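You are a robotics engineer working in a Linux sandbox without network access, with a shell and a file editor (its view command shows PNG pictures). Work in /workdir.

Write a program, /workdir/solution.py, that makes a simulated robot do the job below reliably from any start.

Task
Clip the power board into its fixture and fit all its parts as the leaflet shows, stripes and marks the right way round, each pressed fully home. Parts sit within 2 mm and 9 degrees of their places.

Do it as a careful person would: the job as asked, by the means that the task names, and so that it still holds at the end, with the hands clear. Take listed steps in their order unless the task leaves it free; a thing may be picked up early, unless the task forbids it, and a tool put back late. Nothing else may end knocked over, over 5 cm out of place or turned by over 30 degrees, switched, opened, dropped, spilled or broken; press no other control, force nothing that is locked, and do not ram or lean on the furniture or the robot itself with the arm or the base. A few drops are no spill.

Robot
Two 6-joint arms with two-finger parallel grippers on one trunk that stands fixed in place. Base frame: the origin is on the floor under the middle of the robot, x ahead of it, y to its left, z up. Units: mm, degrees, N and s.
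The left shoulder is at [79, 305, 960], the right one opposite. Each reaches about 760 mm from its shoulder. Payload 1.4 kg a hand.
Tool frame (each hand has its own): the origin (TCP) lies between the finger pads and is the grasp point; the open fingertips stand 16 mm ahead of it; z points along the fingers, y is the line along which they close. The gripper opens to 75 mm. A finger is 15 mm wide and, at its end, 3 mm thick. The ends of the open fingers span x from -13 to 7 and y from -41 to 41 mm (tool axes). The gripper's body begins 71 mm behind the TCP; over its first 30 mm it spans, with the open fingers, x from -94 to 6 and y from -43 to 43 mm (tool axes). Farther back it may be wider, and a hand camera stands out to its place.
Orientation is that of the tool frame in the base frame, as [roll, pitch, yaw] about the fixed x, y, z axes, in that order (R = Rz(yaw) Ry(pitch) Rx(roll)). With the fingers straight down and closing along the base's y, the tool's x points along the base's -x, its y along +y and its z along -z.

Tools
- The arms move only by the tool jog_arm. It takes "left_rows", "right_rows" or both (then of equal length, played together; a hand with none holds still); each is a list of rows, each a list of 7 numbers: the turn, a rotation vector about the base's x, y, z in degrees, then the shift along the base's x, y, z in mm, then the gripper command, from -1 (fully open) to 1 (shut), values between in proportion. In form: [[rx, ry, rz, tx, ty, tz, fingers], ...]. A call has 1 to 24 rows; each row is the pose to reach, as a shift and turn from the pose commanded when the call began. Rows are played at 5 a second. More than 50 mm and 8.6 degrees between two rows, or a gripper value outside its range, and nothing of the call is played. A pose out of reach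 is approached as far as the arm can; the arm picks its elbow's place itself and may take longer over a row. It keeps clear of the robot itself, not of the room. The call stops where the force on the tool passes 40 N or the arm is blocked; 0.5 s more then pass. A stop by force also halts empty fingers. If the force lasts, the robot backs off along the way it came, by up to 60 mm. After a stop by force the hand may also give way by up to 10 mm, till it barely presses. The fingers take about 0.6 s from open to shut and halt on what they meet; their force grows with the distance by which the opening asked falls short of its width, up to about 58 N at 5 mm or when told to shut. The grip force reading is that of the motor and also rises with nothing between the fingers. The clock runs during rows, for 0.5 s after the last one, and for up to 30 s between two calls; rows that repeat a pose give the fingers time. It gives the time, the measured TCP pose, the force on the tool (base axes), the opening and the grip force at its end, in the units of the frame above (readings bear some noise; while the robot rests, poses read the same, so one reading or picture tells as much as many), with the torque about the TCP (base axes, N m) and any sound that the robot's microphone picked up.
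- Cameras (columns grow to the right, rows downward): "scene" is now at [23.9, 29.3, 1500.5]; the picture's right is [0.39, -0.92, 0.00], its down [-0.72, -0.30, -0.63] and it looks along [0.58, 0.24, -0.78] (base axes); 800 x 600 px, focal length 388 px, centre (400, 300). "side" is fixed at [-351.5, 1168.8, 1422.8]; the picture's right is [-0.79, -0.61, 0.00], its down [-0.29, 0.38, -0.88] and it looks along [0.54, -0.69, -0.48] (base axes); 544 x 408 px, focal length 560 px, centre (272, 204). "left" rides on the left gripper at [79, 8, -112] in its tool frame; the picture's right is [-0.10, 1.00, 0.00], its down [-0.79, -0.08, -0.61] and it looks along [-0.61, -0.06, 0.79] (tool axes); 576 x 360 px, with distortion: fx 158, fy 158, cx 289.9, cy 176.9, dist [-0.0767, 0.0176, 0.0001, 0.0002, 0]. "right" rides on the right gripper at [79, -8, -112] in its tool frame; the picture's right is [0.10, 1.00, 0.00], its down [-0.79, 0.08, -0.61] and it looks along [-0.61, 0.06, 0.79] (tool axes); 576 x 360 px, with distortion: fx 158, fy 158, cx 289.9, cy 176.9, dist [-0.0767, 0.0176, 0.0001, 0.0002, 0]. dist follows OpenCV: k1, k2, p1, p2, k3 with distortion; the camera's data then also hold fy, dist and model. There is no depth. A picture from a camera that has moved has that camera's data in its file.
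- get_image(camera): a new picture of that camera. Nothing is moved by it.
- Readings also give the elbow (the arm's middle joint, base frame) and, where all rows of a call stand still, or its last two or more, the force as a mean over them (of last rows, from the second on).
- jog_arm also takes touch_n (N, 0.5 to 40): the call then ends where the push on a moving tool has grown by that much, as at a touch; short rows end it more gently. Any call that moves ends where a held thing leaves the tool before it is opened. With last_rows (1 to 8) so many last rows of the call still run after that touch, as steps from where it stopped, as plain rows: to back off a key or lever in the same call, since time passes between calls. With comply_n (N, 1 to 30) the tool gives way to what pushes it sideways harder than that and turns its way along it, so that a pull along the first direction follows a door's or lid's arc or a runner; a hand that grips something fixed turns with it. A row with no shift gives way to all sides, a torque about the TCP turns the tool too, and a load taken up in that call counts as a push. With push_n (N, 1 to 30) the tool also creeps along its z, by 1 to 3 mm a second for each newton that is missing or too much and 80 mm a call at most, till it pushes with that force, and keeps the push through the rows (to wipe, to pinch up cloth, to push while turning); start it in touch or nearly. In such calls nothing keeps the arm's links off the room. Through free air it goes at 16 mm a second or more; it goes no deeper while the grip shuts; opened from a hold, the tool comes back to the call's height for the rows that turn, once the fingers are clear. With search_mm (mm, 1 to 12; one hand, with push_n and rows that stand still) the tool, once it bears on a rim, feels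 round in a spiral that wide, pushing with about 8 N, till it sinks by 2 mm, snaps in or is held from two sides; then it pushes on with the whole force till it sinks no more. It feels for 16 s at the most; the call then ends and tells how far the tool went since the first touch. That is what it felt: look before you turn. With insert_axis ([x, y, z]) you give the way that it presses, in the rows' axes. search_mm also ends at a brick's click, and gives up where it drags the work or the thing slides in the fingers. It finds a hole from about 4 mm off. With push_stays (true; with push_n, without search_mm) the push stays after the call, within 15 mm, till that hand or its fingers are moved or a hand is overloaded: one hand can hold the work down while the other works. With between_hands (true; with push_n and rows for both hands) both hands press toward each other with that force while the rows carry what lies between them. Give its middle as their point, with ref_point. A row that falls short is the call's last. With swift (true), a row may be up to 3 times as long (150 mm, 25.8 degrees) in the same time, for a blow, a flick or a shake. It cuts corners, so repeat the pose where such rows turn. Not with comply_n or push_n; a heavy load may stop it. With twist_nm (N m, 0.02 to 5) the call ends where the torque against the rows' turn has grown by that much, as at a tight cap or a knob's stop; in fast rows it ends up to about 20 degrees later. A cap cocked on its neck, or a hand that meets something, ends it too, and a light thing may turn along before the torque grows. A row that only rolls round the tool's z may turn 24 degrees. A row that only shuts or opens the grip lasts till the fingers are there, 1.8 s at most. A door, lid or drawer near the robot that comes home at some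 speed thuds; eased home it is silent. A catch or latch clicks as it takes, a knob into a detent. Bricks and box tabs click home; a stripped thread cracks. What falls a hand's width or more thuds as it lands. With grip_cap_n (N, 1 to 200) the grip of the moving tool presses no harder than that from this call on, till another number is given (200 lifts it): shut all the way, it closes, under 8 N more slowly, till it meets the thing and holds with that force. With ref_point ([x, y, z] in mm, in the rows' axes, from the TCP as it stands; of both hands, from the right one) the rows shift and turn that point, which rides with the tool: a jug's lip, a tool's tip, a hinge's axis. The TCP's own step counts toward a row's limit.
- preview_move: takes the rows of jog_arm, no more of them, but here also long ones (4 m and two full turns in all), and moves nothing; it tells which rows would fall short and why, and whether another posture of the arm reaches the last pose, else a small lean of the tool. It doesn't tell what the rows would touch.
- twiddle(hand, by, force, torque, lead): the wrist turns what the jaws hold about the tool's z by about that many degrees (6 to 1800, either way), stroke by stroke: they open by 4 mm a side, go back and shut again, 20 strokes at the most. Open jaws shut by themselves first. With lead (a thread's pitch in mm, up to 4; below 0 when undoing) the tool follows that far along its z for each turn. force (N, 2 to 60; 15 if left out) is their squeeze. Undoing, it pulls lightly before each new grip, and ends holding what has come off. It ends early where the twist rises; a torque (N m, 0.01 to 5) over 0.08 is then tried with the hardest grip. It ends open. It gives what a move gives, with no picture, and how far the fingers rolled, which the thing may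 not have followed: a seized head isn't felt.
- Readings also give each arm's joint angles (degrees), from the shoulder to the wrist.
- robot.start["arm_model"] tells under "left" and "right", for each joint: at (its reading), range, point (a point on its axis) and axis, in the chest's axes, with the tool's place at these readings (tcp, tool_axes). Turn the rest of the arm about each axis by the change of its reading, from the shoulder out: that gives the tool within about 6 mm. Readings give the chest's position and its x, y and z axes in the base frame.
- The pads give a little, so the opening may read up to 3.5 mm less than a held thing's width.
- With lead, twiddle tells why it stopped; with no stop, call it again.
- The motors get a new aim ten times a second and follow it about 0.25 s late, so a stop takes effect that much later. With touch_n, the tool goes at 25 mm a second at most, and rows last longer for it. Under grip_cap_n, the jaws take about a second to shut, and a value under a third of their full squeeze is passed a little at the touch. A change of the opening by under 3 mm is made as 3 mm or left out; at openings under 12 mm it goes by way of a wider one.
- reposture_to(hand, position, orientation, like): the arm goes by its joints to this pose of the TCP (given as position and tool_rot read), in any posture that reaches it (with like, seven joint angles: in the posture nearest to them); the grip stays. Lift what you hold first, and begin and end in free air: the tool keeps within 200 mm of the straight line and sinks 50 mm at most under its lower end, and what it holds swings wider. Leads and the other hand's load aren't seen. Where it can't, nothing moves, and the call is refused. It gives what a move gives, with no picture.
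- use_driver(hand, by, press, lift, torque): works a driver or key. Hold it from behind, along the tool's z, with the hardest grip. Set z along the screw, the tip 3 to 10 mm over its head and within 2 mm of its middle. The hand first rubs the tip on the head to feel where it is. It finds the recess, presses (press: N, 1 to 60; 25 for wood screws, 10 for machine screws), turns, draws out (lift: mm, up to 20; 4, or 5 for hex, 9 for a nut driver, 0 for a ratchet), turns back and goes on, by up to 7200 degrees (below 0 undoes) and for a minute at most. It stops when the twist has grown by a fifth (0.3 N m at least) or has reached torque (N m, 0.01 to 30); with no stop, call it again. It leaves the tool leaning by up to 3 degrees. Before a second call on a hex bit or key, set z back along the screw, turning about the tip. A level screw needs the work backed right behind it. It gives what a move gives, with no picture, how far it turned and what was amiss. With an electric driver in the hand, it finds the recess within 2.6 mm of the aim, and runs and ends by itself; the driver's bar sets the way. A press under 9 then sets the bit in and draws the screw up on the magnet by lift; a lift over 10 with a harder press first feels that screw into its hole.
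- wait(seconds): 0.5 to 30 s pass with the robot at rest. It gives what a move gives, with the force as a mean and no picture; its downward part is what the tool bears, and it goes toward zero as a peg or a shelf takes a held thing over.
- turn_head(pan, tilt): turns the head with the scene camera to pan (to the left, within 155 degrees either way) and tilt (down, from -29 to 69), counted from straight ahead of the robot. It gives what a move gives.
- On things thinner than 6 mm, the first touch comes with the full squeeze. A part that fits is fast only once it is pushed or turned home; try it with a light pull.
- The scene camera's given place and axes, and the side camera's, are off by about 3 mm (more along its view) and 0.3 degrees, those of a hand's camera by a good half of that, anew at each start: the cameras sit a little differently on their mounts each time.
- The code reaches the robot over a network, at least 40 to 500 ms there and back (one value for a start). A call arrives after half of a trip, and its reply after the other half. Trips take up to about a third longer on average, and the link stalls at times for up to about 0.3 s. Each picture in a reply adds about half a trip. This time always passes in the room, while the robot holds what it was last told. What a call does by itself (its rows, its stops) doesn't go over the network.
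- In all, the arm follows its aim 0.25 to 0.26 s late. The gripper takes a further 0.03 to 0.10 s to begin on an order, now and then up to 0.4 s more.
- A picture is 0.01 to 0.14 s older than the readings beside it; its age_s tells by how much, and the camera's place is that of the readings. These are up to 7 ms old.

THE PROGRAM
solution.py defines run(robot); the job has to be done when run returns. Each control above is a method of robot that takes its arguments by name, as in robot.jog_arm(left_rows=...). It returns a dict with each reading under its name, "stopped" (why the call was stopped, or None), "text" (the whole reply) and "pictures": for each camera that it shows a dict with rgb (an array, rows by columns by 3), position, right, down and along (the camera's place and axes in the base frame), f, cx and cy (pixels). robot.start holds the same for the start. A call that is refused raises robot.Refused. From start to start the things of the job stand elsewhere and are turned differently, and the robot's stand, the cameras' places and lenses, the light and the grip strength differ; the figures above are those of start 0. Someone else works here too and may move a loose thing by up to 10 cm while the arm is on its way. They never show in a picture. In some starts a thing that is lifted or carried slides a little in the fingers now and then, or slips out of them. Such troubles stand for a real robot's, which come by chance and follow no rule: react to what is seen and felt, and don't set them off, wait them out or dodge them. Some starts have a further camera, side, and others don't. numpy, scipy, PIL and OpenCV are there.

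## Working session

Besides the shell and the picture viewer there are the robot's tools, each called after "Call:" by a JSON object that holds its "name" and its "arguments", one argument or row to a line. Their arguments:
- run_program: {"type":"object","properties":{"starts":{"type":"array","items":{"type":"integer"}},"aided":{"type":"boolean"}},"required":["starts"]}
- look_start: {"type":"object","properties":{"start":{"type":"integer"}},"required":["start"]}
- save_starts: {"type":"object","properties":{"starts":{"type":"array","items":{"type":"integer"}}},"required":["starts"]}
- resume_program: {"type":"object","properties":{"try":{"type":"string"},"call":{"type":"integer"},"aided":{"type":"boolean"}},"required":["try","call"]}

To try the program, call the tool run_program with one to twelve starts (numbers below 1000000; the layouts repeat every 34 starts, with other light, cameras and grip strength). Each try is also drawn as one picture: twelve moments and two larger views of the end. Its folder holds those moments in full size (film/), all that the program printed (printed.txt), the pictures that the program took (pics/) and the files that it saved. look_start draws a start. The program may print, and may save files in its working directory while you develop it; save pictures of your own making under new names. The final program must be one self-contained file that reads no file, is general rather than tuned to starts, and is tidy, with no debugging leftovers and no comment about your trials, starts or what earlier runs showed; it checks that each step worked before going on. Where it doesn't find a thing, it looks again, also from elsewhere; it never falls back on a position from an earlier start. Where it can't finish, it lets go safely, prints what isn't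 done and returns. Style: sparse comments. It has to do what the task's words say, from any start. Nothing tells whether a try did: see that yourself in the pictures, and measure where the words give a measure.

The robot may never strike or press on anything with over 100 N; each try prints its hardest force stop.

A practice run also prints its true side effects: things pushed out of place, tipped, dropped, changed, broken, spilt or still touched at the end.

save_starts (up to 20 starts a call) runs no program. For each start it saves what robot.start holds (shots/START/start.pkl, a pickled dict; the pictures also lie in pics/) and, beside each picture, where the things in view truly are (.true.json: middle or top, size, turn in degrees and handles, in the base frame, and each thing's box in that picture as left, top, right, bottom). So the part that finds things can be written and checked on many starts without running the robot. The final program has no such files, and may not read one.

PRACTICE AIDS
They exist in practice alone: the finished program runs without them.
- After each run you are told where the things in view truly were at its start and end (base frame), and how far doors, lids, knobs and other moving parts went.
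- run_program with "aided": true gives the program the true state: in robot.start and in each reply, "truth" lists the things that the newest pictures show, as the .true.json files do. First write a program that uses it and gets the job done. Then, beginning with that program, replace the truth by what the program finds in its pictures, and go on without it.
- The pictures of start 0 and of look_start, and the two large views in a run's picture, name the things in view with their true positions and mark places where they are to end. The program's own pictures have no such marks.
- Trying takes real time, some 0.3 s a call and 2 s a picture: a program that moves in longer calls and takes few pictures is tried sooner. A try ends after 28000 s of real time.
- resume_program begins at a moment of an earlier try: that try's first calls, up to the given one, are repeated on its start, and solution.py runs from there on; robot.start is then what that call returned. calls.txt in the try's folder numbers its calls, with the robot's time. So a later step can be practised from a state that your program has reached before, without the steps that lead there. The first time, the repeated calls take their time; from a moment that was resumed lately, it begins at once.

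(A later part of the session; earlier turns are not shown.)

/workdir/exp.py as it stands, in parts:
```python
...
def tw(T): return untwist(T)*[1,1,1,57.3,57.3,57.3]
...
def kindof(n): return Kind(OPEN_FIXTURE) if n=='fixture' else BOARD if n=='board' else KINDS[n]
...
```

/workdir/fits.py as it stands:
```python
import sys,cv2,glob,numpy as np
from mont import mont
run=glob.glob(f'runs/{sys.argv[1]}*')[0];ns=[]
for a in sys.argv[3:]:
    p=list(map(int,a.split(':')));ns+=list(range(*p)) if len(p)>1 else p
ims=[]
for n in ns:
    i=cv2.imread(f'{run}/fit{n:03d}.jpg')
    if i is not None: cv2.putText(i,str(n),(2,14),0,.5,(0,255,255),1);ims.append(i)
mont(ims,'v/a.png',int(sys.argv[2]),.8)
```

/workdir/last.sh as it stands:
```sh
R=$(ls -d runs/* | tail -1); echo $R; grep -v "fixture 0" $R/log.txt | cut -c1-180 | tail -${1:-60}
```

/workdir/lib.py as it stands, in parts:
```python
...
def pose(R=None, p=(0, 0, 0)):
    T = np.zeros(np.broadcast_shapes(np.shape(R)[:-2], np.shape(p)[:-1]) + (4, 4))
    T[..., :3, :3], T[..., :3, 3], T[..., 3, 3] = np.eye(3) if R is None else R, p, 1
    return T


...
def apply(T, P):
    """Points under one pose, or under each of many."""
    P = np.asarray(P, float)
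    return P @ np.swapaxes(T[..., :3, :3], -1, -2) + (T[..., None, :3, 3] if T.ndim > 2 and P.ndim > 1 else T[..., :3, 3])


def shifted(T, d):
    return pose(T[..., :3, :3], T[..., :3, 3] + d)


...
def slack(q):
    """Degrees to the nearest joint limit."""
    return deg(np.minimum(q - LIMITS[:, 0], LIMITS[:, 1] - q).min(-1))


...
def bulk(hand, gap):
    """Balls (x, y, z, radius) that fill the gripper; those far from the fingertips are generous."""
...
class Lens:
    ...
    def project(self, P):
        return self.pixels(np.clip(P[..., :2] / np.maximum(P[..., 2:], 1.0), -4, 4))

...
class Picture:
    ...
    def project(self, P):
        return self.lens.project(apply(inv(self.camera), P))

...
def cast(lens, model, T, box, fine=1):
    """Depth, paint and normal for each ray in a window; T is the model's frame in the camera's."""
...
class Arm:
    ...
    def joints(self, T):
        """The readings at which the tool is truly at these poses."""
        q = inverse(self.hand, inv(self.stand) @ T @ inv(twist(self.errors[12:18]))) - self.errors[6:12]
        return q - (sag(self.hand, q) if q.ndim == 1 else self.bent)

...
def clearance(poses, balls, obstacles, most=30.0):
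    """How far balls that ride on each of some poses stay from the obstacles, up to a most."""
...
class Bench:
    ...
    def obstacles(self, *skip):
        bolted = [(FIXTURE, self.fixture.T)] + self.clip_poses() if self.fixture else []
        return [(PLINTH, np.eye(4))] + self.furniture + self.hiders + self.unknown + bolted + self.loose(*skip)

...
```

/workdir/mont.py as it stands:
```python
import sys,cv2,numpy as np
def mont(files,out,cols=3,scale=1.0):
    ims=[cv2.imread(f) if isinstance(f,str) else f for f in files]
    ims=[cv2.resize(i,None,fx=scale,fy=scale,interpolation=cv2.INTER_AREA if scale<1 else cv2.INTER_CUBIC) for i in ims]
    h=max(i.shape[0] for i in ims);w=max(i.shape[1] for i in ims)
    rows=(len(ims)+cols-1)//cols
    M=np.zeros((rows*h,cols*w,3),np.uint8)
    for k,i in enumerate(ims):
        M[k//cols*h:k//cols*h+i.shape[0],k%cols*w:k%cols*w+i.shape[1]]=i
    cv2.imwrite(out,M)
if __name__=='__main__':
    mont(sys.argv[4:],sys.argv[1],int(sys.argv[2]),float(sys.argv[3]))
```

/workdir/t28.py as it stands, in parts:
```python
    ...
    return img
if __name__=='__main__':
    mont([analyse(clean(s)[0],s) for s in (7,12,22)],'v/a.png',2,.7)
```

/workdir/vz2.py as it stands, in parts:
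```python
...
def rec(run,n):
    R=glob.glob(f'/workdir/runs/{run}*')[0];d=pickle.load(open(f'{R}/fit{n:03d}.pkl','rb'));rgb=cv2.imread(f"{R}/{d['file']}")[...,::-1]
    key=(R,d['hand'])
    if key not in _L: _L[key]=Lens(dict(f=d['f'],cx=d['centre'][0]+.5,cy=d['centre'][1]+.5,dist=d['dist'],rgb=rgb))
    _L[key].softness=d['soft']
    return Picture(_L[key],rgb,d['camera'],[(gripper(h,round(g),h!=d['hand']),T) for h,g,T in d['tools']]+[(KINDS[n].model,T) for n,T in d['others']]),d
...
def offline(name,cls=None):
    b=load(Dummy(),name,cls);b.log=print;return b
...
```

Call:
{"name": "resume_program", "arguments": {
  "try": "030_start17",
  "call": 170,
  "aided": true
}}

```text
start 17: the program ran to its end; ended at 546 s after 116 calls; force stops 0; side effects: none; picture: runs/031_start17/film.png
truly, at the start (base frame, mm): power board middle [608.0, 369.0, 764.0], turned -36.0 degrees; signal header middle [605.0, -150.0, 746.0], turned 17.0 degrees; small capacitor middle [217.0, -422.0, 748.0], turned 177.0 degrees; small capacitor middle [251.0, -343.0, 748.0], turned -71.0 degrees; board relay middle [574.0, -304.0, 753.0], turned 47.0 degrees; board relay middle [525.0, -223.0, 753.0], turned -139.0 degrees; ring choke middle [318.0, 232.0, 756.0], turned -114.0 degrees; transformer middle [280.0, -301.0, 760.0], turned -69.0 degrees; three-way terminal middle [331.0, 23.0, 747.0], turned 63.0 degrees; four-way terminal middle [442.0, -216.0, 747.0], turned 20.0 degrees; large capacitor middle [274.0, -38.0, 752.0], turned -55.0 degrees; large capacitor middle [296.0, 126.0, 752.0], turned -107.0 degrees; finned regulator middle [599.0, -404.0, 751.0], turned -30.0 degrees; cartridge fuse middle [270.0, -229.0, 745.0], turned 95.0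 degrees; front right swing clip middle [402.0, -147.0, 759.0], turned to 0.0 degrees (shut 0.0, open 90.0); front left swing clip middle [435.0, 68.0, 759.0], turned to 0.0 degrees (shut 0.0, open 90.0)
truly, at the end (base frame, mm): power board middle [450.0, -44.0, 760.0], turned -99.0 degrees; signal header middle [430.0, -125.0, 757.0], turned -97.0 degrees; small capacitor middle [217.0, -422.0, 748.0], turned 177.0 degrees; small capacitor middle [251.0, -343.0, 748.0], turned -71.0 degrees; board relay middle [574.0, -304.0, 753.0], turned 47.0 degrees; board relay middle [525.0, -223.0, 753.0], turned -139.0 degrees; transformer middle [280.0, -301.0, 760.0], turned -69.0 degrees; three-way terminal middle [331.0, 23.0, 747.0], turned 63.0 degrees; four-way terminal middle [442.0, -216.0, 747.0], turned 20.0 degrees; large capacitor middle [274.0, -38.0, 752.0], turned -55.0 degrees; large capacitor middle [296.0, 126.0, 752.0], turned -107.0 degrees; finned regulator middle [599.0, -404.0, 751.0], turned -30.0 degrees; cartridge fuse middle [270.0, -229.0, 745.0], turned 95.0 degrees; front right swing clip middle [406.0, -144.0, 759.0], turned to 83.3 degrees (shut 0.0, open 90.0); back right swing clip middle [462.0, -152.0, 759.0], turned to 90.0 degrees (shut 0.0, open 90.0); front left swing clip middle [438.0, 64.0, 759.0], turned to 90.0 degrees (shut 0.0, open 90.0)
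truly, parts that move: front right swing clip turns from 0 (shut) to 90 (open) degrees: 0 at the start, 0 to 83.3 on the way, 83.3 at the end; front left swing clip turns from 0 (shut) to 90 (open) degrees: 0 at the start, 0 to 90 on the way, 90 at the end; back left swing clip turns from 0 (shut) to 90 (open) degrees: 0 at the start, 0 to 90 on the way, 90 at the end; back right swing clip turns from 0 (shut) to 90 (open) degrees: 0 at the start, 0 to 90 on the way, 90 at the end
```

```bash
cd /workdir; ./last.sh 90
```

```text
runs/031_start17
350 == 8 fit the header call 170 cpu 0
352   weigh 2 [(0, 0, 382), (1, -28, 372)]
352   see 1 r header 0.93 384 0.96 [ 0.2 -0.3  0.3 -0.2  0.5  0.9]
352 plan header 3.36 right (np.int64(24), array([-11.8,   0. ,   3.1,   0. ,  65.2,   0. ]))
357   weigh 2 [(0, 0, 189), (1, -39, 138)]
357   see 2 r header 0.93 188 0.9 [-0.1  0.2 -1.2 -1.2 -0.   0.2]
358   see 3 r header 0.75 112 0.85 [ 0.  -0.1  0.1 -0.4 -0.  -0.2]
364   seize right True 23.2 24 [-0.  -0.8  0.  -0.2 -0.  -0.1]
365   see 4 r header 0.6 27 0.45 [-1.6  0.5 -2.   0.6 -1.  -0.5]
365 plan header inf inf None
369   see 5 r header 0.8 129 0.91 [-0.3 -0.2  2.5 -0.2 -1.2 -0.4]
374   see 6 r header 0.64 42 0.23 [ 1.5  0.7 -0.7  4.   2.3 -3.9]
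374 TROUBLE the header has to be gripped anew
387   see 7 l header 0.36 -229 0.04 [0. 0. 0. 0. 0. 0.]
387   see 8 l header 0.36 -224 0.04 [0. 0. 0. 0. 0. 0.]
387 TROUBLE the header is not where it was
395  furn [(1679, 0.37), (1657, 0.37)]
395  furn [(931, 0.79)]
395  furn [(933, 0.88)]
395  furn [(263, 0.55)]
403 ident 10 [ 370.5 -171.3] header 72 m0.48 p-0.07 |
409 ident 11 [ 490.1 -187.7] fuse 67 m0.35 p0.66 | regulato -35 m0.44 p-0.44 |
417 ident 12 [476.9 113. ] header 356 m0.88 p0.93 |
417   weigh 9 [(3, 0, 210), (0, 0, 208), (1, 0, 187), (2, 0, 185)]
426   weigh 8 [(1, -2, 515), (0, 0, 427), (2, -22, 344), (3, -25, 239)]
426   see 13 l header 0.84 535 0.66 [ 0.7 -0.5 -1.6 -1.4 -5.3  0.9]
426 plan header 0.87 left (np.int64(24), array([ -9.1,   0. ,  19.8,   0. , 128.3,   0. ]))
434   see 14 l header 0.91 123 0.95 [-0.4  0.5  0.4  1.8  0.9 -0.7]
436   see 15 l header 0.84 96 0.94 [-0.2  0.1  0.1  0.1  0.5  0.2]
438   seize left True 23.0 24 [-0.   0.3 -0.  -0.1  0.   0.2]
440   see 16 l header 0.78 53 0.95 [-1.7  0.1  0.3 -0.   5.6 -0. ]
440 plan header inf 4.0 (np.int64(14), array([  1. ,   8.1,   1.8,  42.3, -42.3,  82.6]))
447   see 17 l header 0.88 96 0.97 [-0.1 -0.  -0.3  0.1 -0.4  0.1]
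447   see 18 r header 0.31 -12 0.72 [0. 0. 0. 0. 0. 0.]
447   see 19 r header 0.39 3 0.82 [0. 0. 0. 0. 0. 0.]
447 TROUBLE the right hand can't see the header
447 plan header inf 3.88 (np.int64(14), array([  1. ,  -5.5,   1.7, -27.3, -27.3, -87. ]))
456 TROUBLE the right arm has no clear way
456   !! ['left hand out of reach, approached as far as the arm can: row 5 (row 5: the arm would meet the other arm; short by 12.0 mm and 0.0 degrees)']
461 plan header inf 3.87 (np.int64(14), array([ 1. ,  2.7, -1.6,  6.7, -6.7, 89.8]))
471   see 20 l header 0.79 76 0.94 [-1.1  0.1 -0.3 -0.2  4.  -0.1]
471   see 21 r header 0.74 50 0.85 [-2.3  1.5 -0.1  1.  -7.5  0.4]
474   see 22 r header 0.69 57 0.84 [ 0.6  0.9 -0.6  0.6 -5.9 -0.6]
477   see 23 r header 0.77 60 0.86 [-0.6 -0.5 -0.1 -1.   1.6  0.6]
481   seize right True 13.5 14 [ 0.5 -0.5  0.3  0.1  0.3  0.1]
483   see 24 r header 0.92 83 0.58 [ 0.1 -1.5  1.3 -0.6 -0.2 -0.1]
483   see 25 l header 0.85 52 0.88 [0.1 0.1 0.2 0.1 0.2 0. ]
483 plan header inf 1.83 (np.int64(24), array([ -7.6,   0. ,  19.3,   0. , 133.6,   0. ]))
487   see 26 r header 0.78 43 0.62 [ 0.  -1.3  1.3  0.4  0.1 -0.5]
487   see 27 l header 0.82 53 0.82 [ 0.1  0.9  1.7  0.4  0.  -0.1]
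489   see 28 l header 0.9 86 0.92 [ 0.  -0.  -0.5 -0.7  0.3 -0. ]
490   see 29 l header 0.72 100 0.84 [-0.4  0.4 -0.1  0.6 -0.3 -0.1]
495   seize left True 22.8 24 [-0.2 -0.2 -0.  -0.2  0.   0.2]
497   see 30 l header 0.83 91 0.93 [-0.1  0.2 -0.8  0.2  6.5 -0. ]
497   see 31 r header 0.75 44 0.86 [ 0.7 -1.7 -0.3 -1.1 -1.5  0.2]
497 plan header 0.21 inf None
505   see 32 l board 0.76 4491 0.74
505   see 33 l header 0.86 123 0.93 [ 0.9  0.1  1.5  0.4 -9.4 -0.4]
511   see 34 r board 0.82 949 0.86
511   see 35 r header 0.5 -46 0.52 [0. 0. 0. 0. 0. 0.]
511   see 36 r header 0.46 -68 0.62 [  4.8   0.5   1.5   1.6 -10.3   1.5]
518   see 37 r board 0.82 24 0.83
518   see 38 r header 0.0 0 0.0 [0. 0. 0. 0. 0. 0.]
518   see 39 l board 0.72 4439 0.81
518   see 40 l header 0.94 207 0.96 [-0.8 -0.2 -1.4 -0.6  2.2  0.4]
521   dab 0 [0. 0.] [-0.9 -3.5  6.6] 0.0
523   dab 1 [0.6 2.3] [ 1.  -0.2  6.6] 0.0
525   dab 2 [0.3 1.9] [ 1.  -0.   6.5] 0.0
527   dab 3 [0.4 2.8] [ 1.7 -0.2  5.7] -1.0
529   dab 4 [-1.2  2.3] [ 1.3 -1.6  2.6] 0.0
530   dab 4 [-1.2  2.3] [ 1.9 -1.   1.7] 0.0
540   press 31 [-1.2  3.  30.7] [ 83.8 -12.   -3.5  -1.1  -0.1  -0.2]
546   see 41 r board 0.0 0 0.0
546   weigh 2 [(0, 0, 0), (1, 0, 0)]
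546   see 42 r header 0.0 0 0.0 [0. 0. 0. 0. 0. 0.]
546   see 43 r header 0.0 0 0.0 [0. 0. 0. 0. 0. 0.]
546   see 44 l board 0.77 4048 0.84
546   weigh 2 [(0, 0, 298), (1, 0, 294)]
546   see 45 l header 0.93 297 0.98 [-2.5  2.   0.2 -0.5 -0.2 -0.2]
546   sits [-0.3 -1.  -0.  -1.2 -0.3 -0.3]
546 == end call 286 cpu 23
```

```bash
cd /workdir; rm -f v/*; python fits.py 031 4 2:9 13:20 33:38 40 45 2>/dev/null
```

```text
(no output)
```

View /workdir/v/a.png

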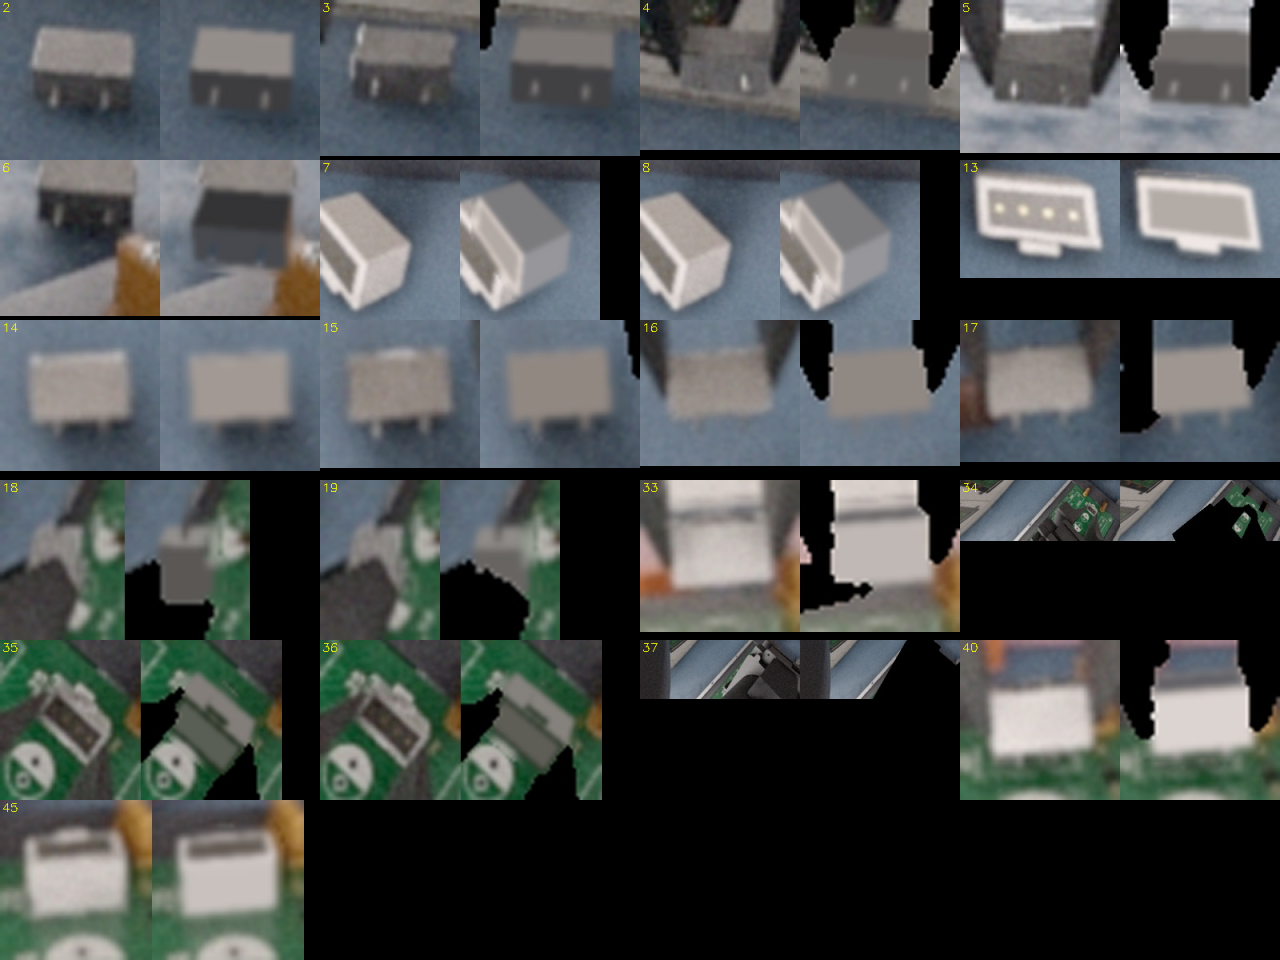

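```bash
cd /workdir; rm -f v/*; cat > ov.py <<'E'
from vz2 import *
def edges(P,model,T,k=2):
    C=inv(P.camera)@T;L=P.lens;box=(0,0,L.width,L.height)
    d,w,_,_=cast(L,model,C,box,k);lab=np.where(np.isfinite(d),w+1,0)
    return (lab!=np.roll(lab,1,0))|(lab!=np.roll(lab,1,1)),np.isfinite(d)
def overlay(run,n,r=None,size=420,extra=()):
    P,d=rec(run,n);k=4 if r else 2
    img=cv2.resize((255*(P.rgb[...,::-1]/255)**.65).astype(np.uint8),None,fx=k,fy=k,interpolation=cv2.INTER_CUBIC)
    for m,T in P.others[:2]:
        _,c=edges(P,m,T,k);e=(c!=np.roll(c,1,0))|(c!=np.roll(c,1,1));img[e]=(0,255,255)
    if d['name']:
        m=kindof(d['name']).model;img[edges(P,m,d['T'],k)[0]]=(255,0,255);c=apply(d['T'],m.middle)
    else: c=d['place']
    for m,T in extra: img[edges(P,m,T,k)[0]]=(0,0,255)
    if r:
        u,v=(np.clip(P.project(c),0,(575,359))*k).astype(int);R=r*k;img=cv2.resize(np.pad(img,((R,R),(R,R),(0,0)))[v:v+2*R,u:u+2*R],(size,size),interpolation=cv2.INTER_AREA)
    else: img=cv2.resize(img,(640,400),interpolation=cv2.INTER_AREA)
    img=img[::-1,::-1].copy();cv2.putText(img,str(n),(2,14),0,.5,(0,255,255),1);return img
if __name__=='__main__':
    r=int(sys.argv[2]);ns=list(map(int,sys.argv[3:]));mont([overlay(sys.argv[1],n,r,320) for n in ns],'v/a.png',4 if r else 2,1)
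E
python ov.py 031 0 18 35 38 42
```

```text
(no output)
```

View /workdir/v/a.png

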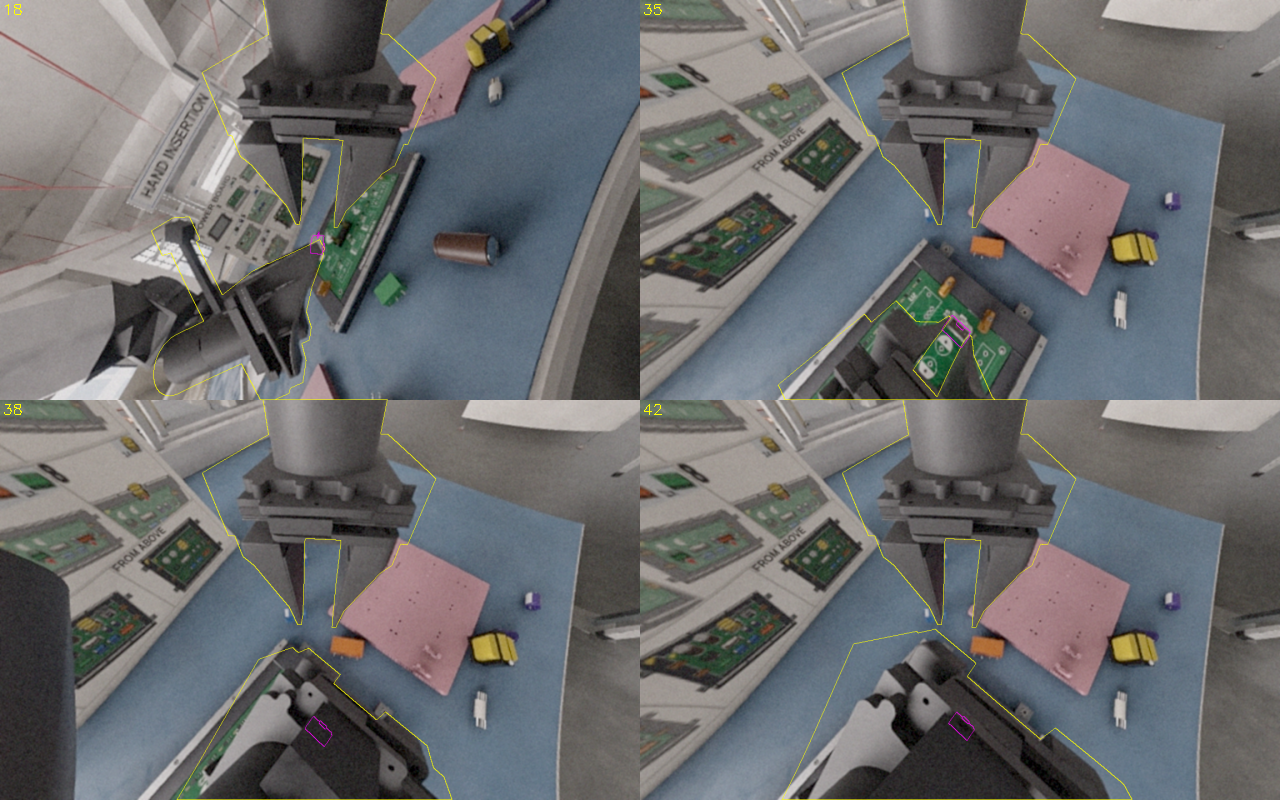

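```bash
cd /workdir; cat > t33.py <<'E'
from vz2 import *
b=offline('031_start17/state170');arm=b.arms['left'];part=next(p for p in b.parts if p.name=='header');goal=b.board.T@SLOTS[0].seat
_,d=rec('031',16);tool=d['tools'][0][2];G1=inv(d['T'])@tool;G0=pose(ry(rad(128.3)),(-9.1,0,19.8))
for G in (G0,G1):
    W=(goal@G)[None];balls=bulk('left',30)
    print(tw(G),'slack',slack(arm.joints(W)),slack(arm.joints(shifted(W,25*UP))),deg(arm.joints(W)),[round(float(clearance(W,balls,[o],8.)[0]),1) for o in b.obstacles(part)])
for n in (16,17,20,21,22,23,24,25,26,27,28,29,30,31,33,36,40):
    _,d=rec('031',n);print(n,d['hand'],[tw(inv(d['T'])@t[2]) for t in d['tools'] if t[0]==d['held']],d['held'])
E
python t33.py
```

```text
[ -9.1   0.   19.8   0.  128.3   0. ] slack [47.] [47.] [[ 39.9  57.7  76.9  11.2 -41.  -45.3]] [8.0, 8.0, 8.0, 8.0, 8.0, 8.0, 8.0, 8.0, 6.4, 8.0, 5.3, 8.0, 8.0, 8.0, 8.0, 8.0, 8.0, 8.0, 8.0, 8.0, 8.0, 8.0, 8.0]
[ -8.8  -0.1  18.6  -0.  122.6   0. ] slack [42.4] [42.4] [[ 38.7  57.5  81.6   1.8 -45.6 -42.6]] [8.0, 8.0, 8.0, 8.0, 8.0, 3.0, 8.0, 8.0, 5.7, 8.0, -7.6, 8.0, 8.0, 8.0, 8.0, 8.0, 8.0, 8.0, 8.0, 8.0, 8.0, 8.0, 8.0]
16 left [array([ -8.8,  -0.1,  18.6,  -0. , 122.6,   0. ])] left
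17 left [array([ -8.6,  -0. ,  19. ,   0.1, 123. ,  -0.1])] left
20 left [array([ -8.9,  -0.2,  18.7,   0.1, 119. ,   0.2])] left
21 right [array([ -4.3,  -0.1,  19.3,  -0. , 126.5,  -0.9])] left
22 right [array([ -2.9,  -0.1,  20. ,  -1.1, 132.4,  -1.1])] left
23 right [array([ -2.9,  -0.3,  19.9,   0.1, 130.9,  -0.4])] left
24 right [array([ 0.9,  3.7, -3.2,  7.5, -7.2, 89.9])] right
25 left [array([ 1. ,  3.6, -3.2,  7.3, -7.3, 89.9])] right
26 right [array([ 0.9,  5.1, -4.8,  6.9, -7.1, 90.4])] right
27 left [array([ 0.9,  4.3, -6.1,  6.6, -6.7, 90.5])] right
28 left [array([ 1. ,  4.4, -5.7,  7. , -7.5, 90.5])] right
29 left [array([ 0.9,  4. , -5.8,  6.7, -6.8, 90.6])] right
30 left [array([-10. ,  -0.1,  19.2,  -0.1, 127. ,  -0.2])] left
31 right [array([-10.2,  -0.2,  19.6,   0.6, 128.5,   0.6])] left
33 left [array([ -8. ,  -0.2,  19.7,  -0. , 138. ,   0.3])] left
36 right [array([ -9.4,   0.2,  20.2,   1. , 148.2,  -2.3])] left
40 left [array([ -9.1,   0.3,  21.4,   1.9, 146.1,  -1.8])] left
```

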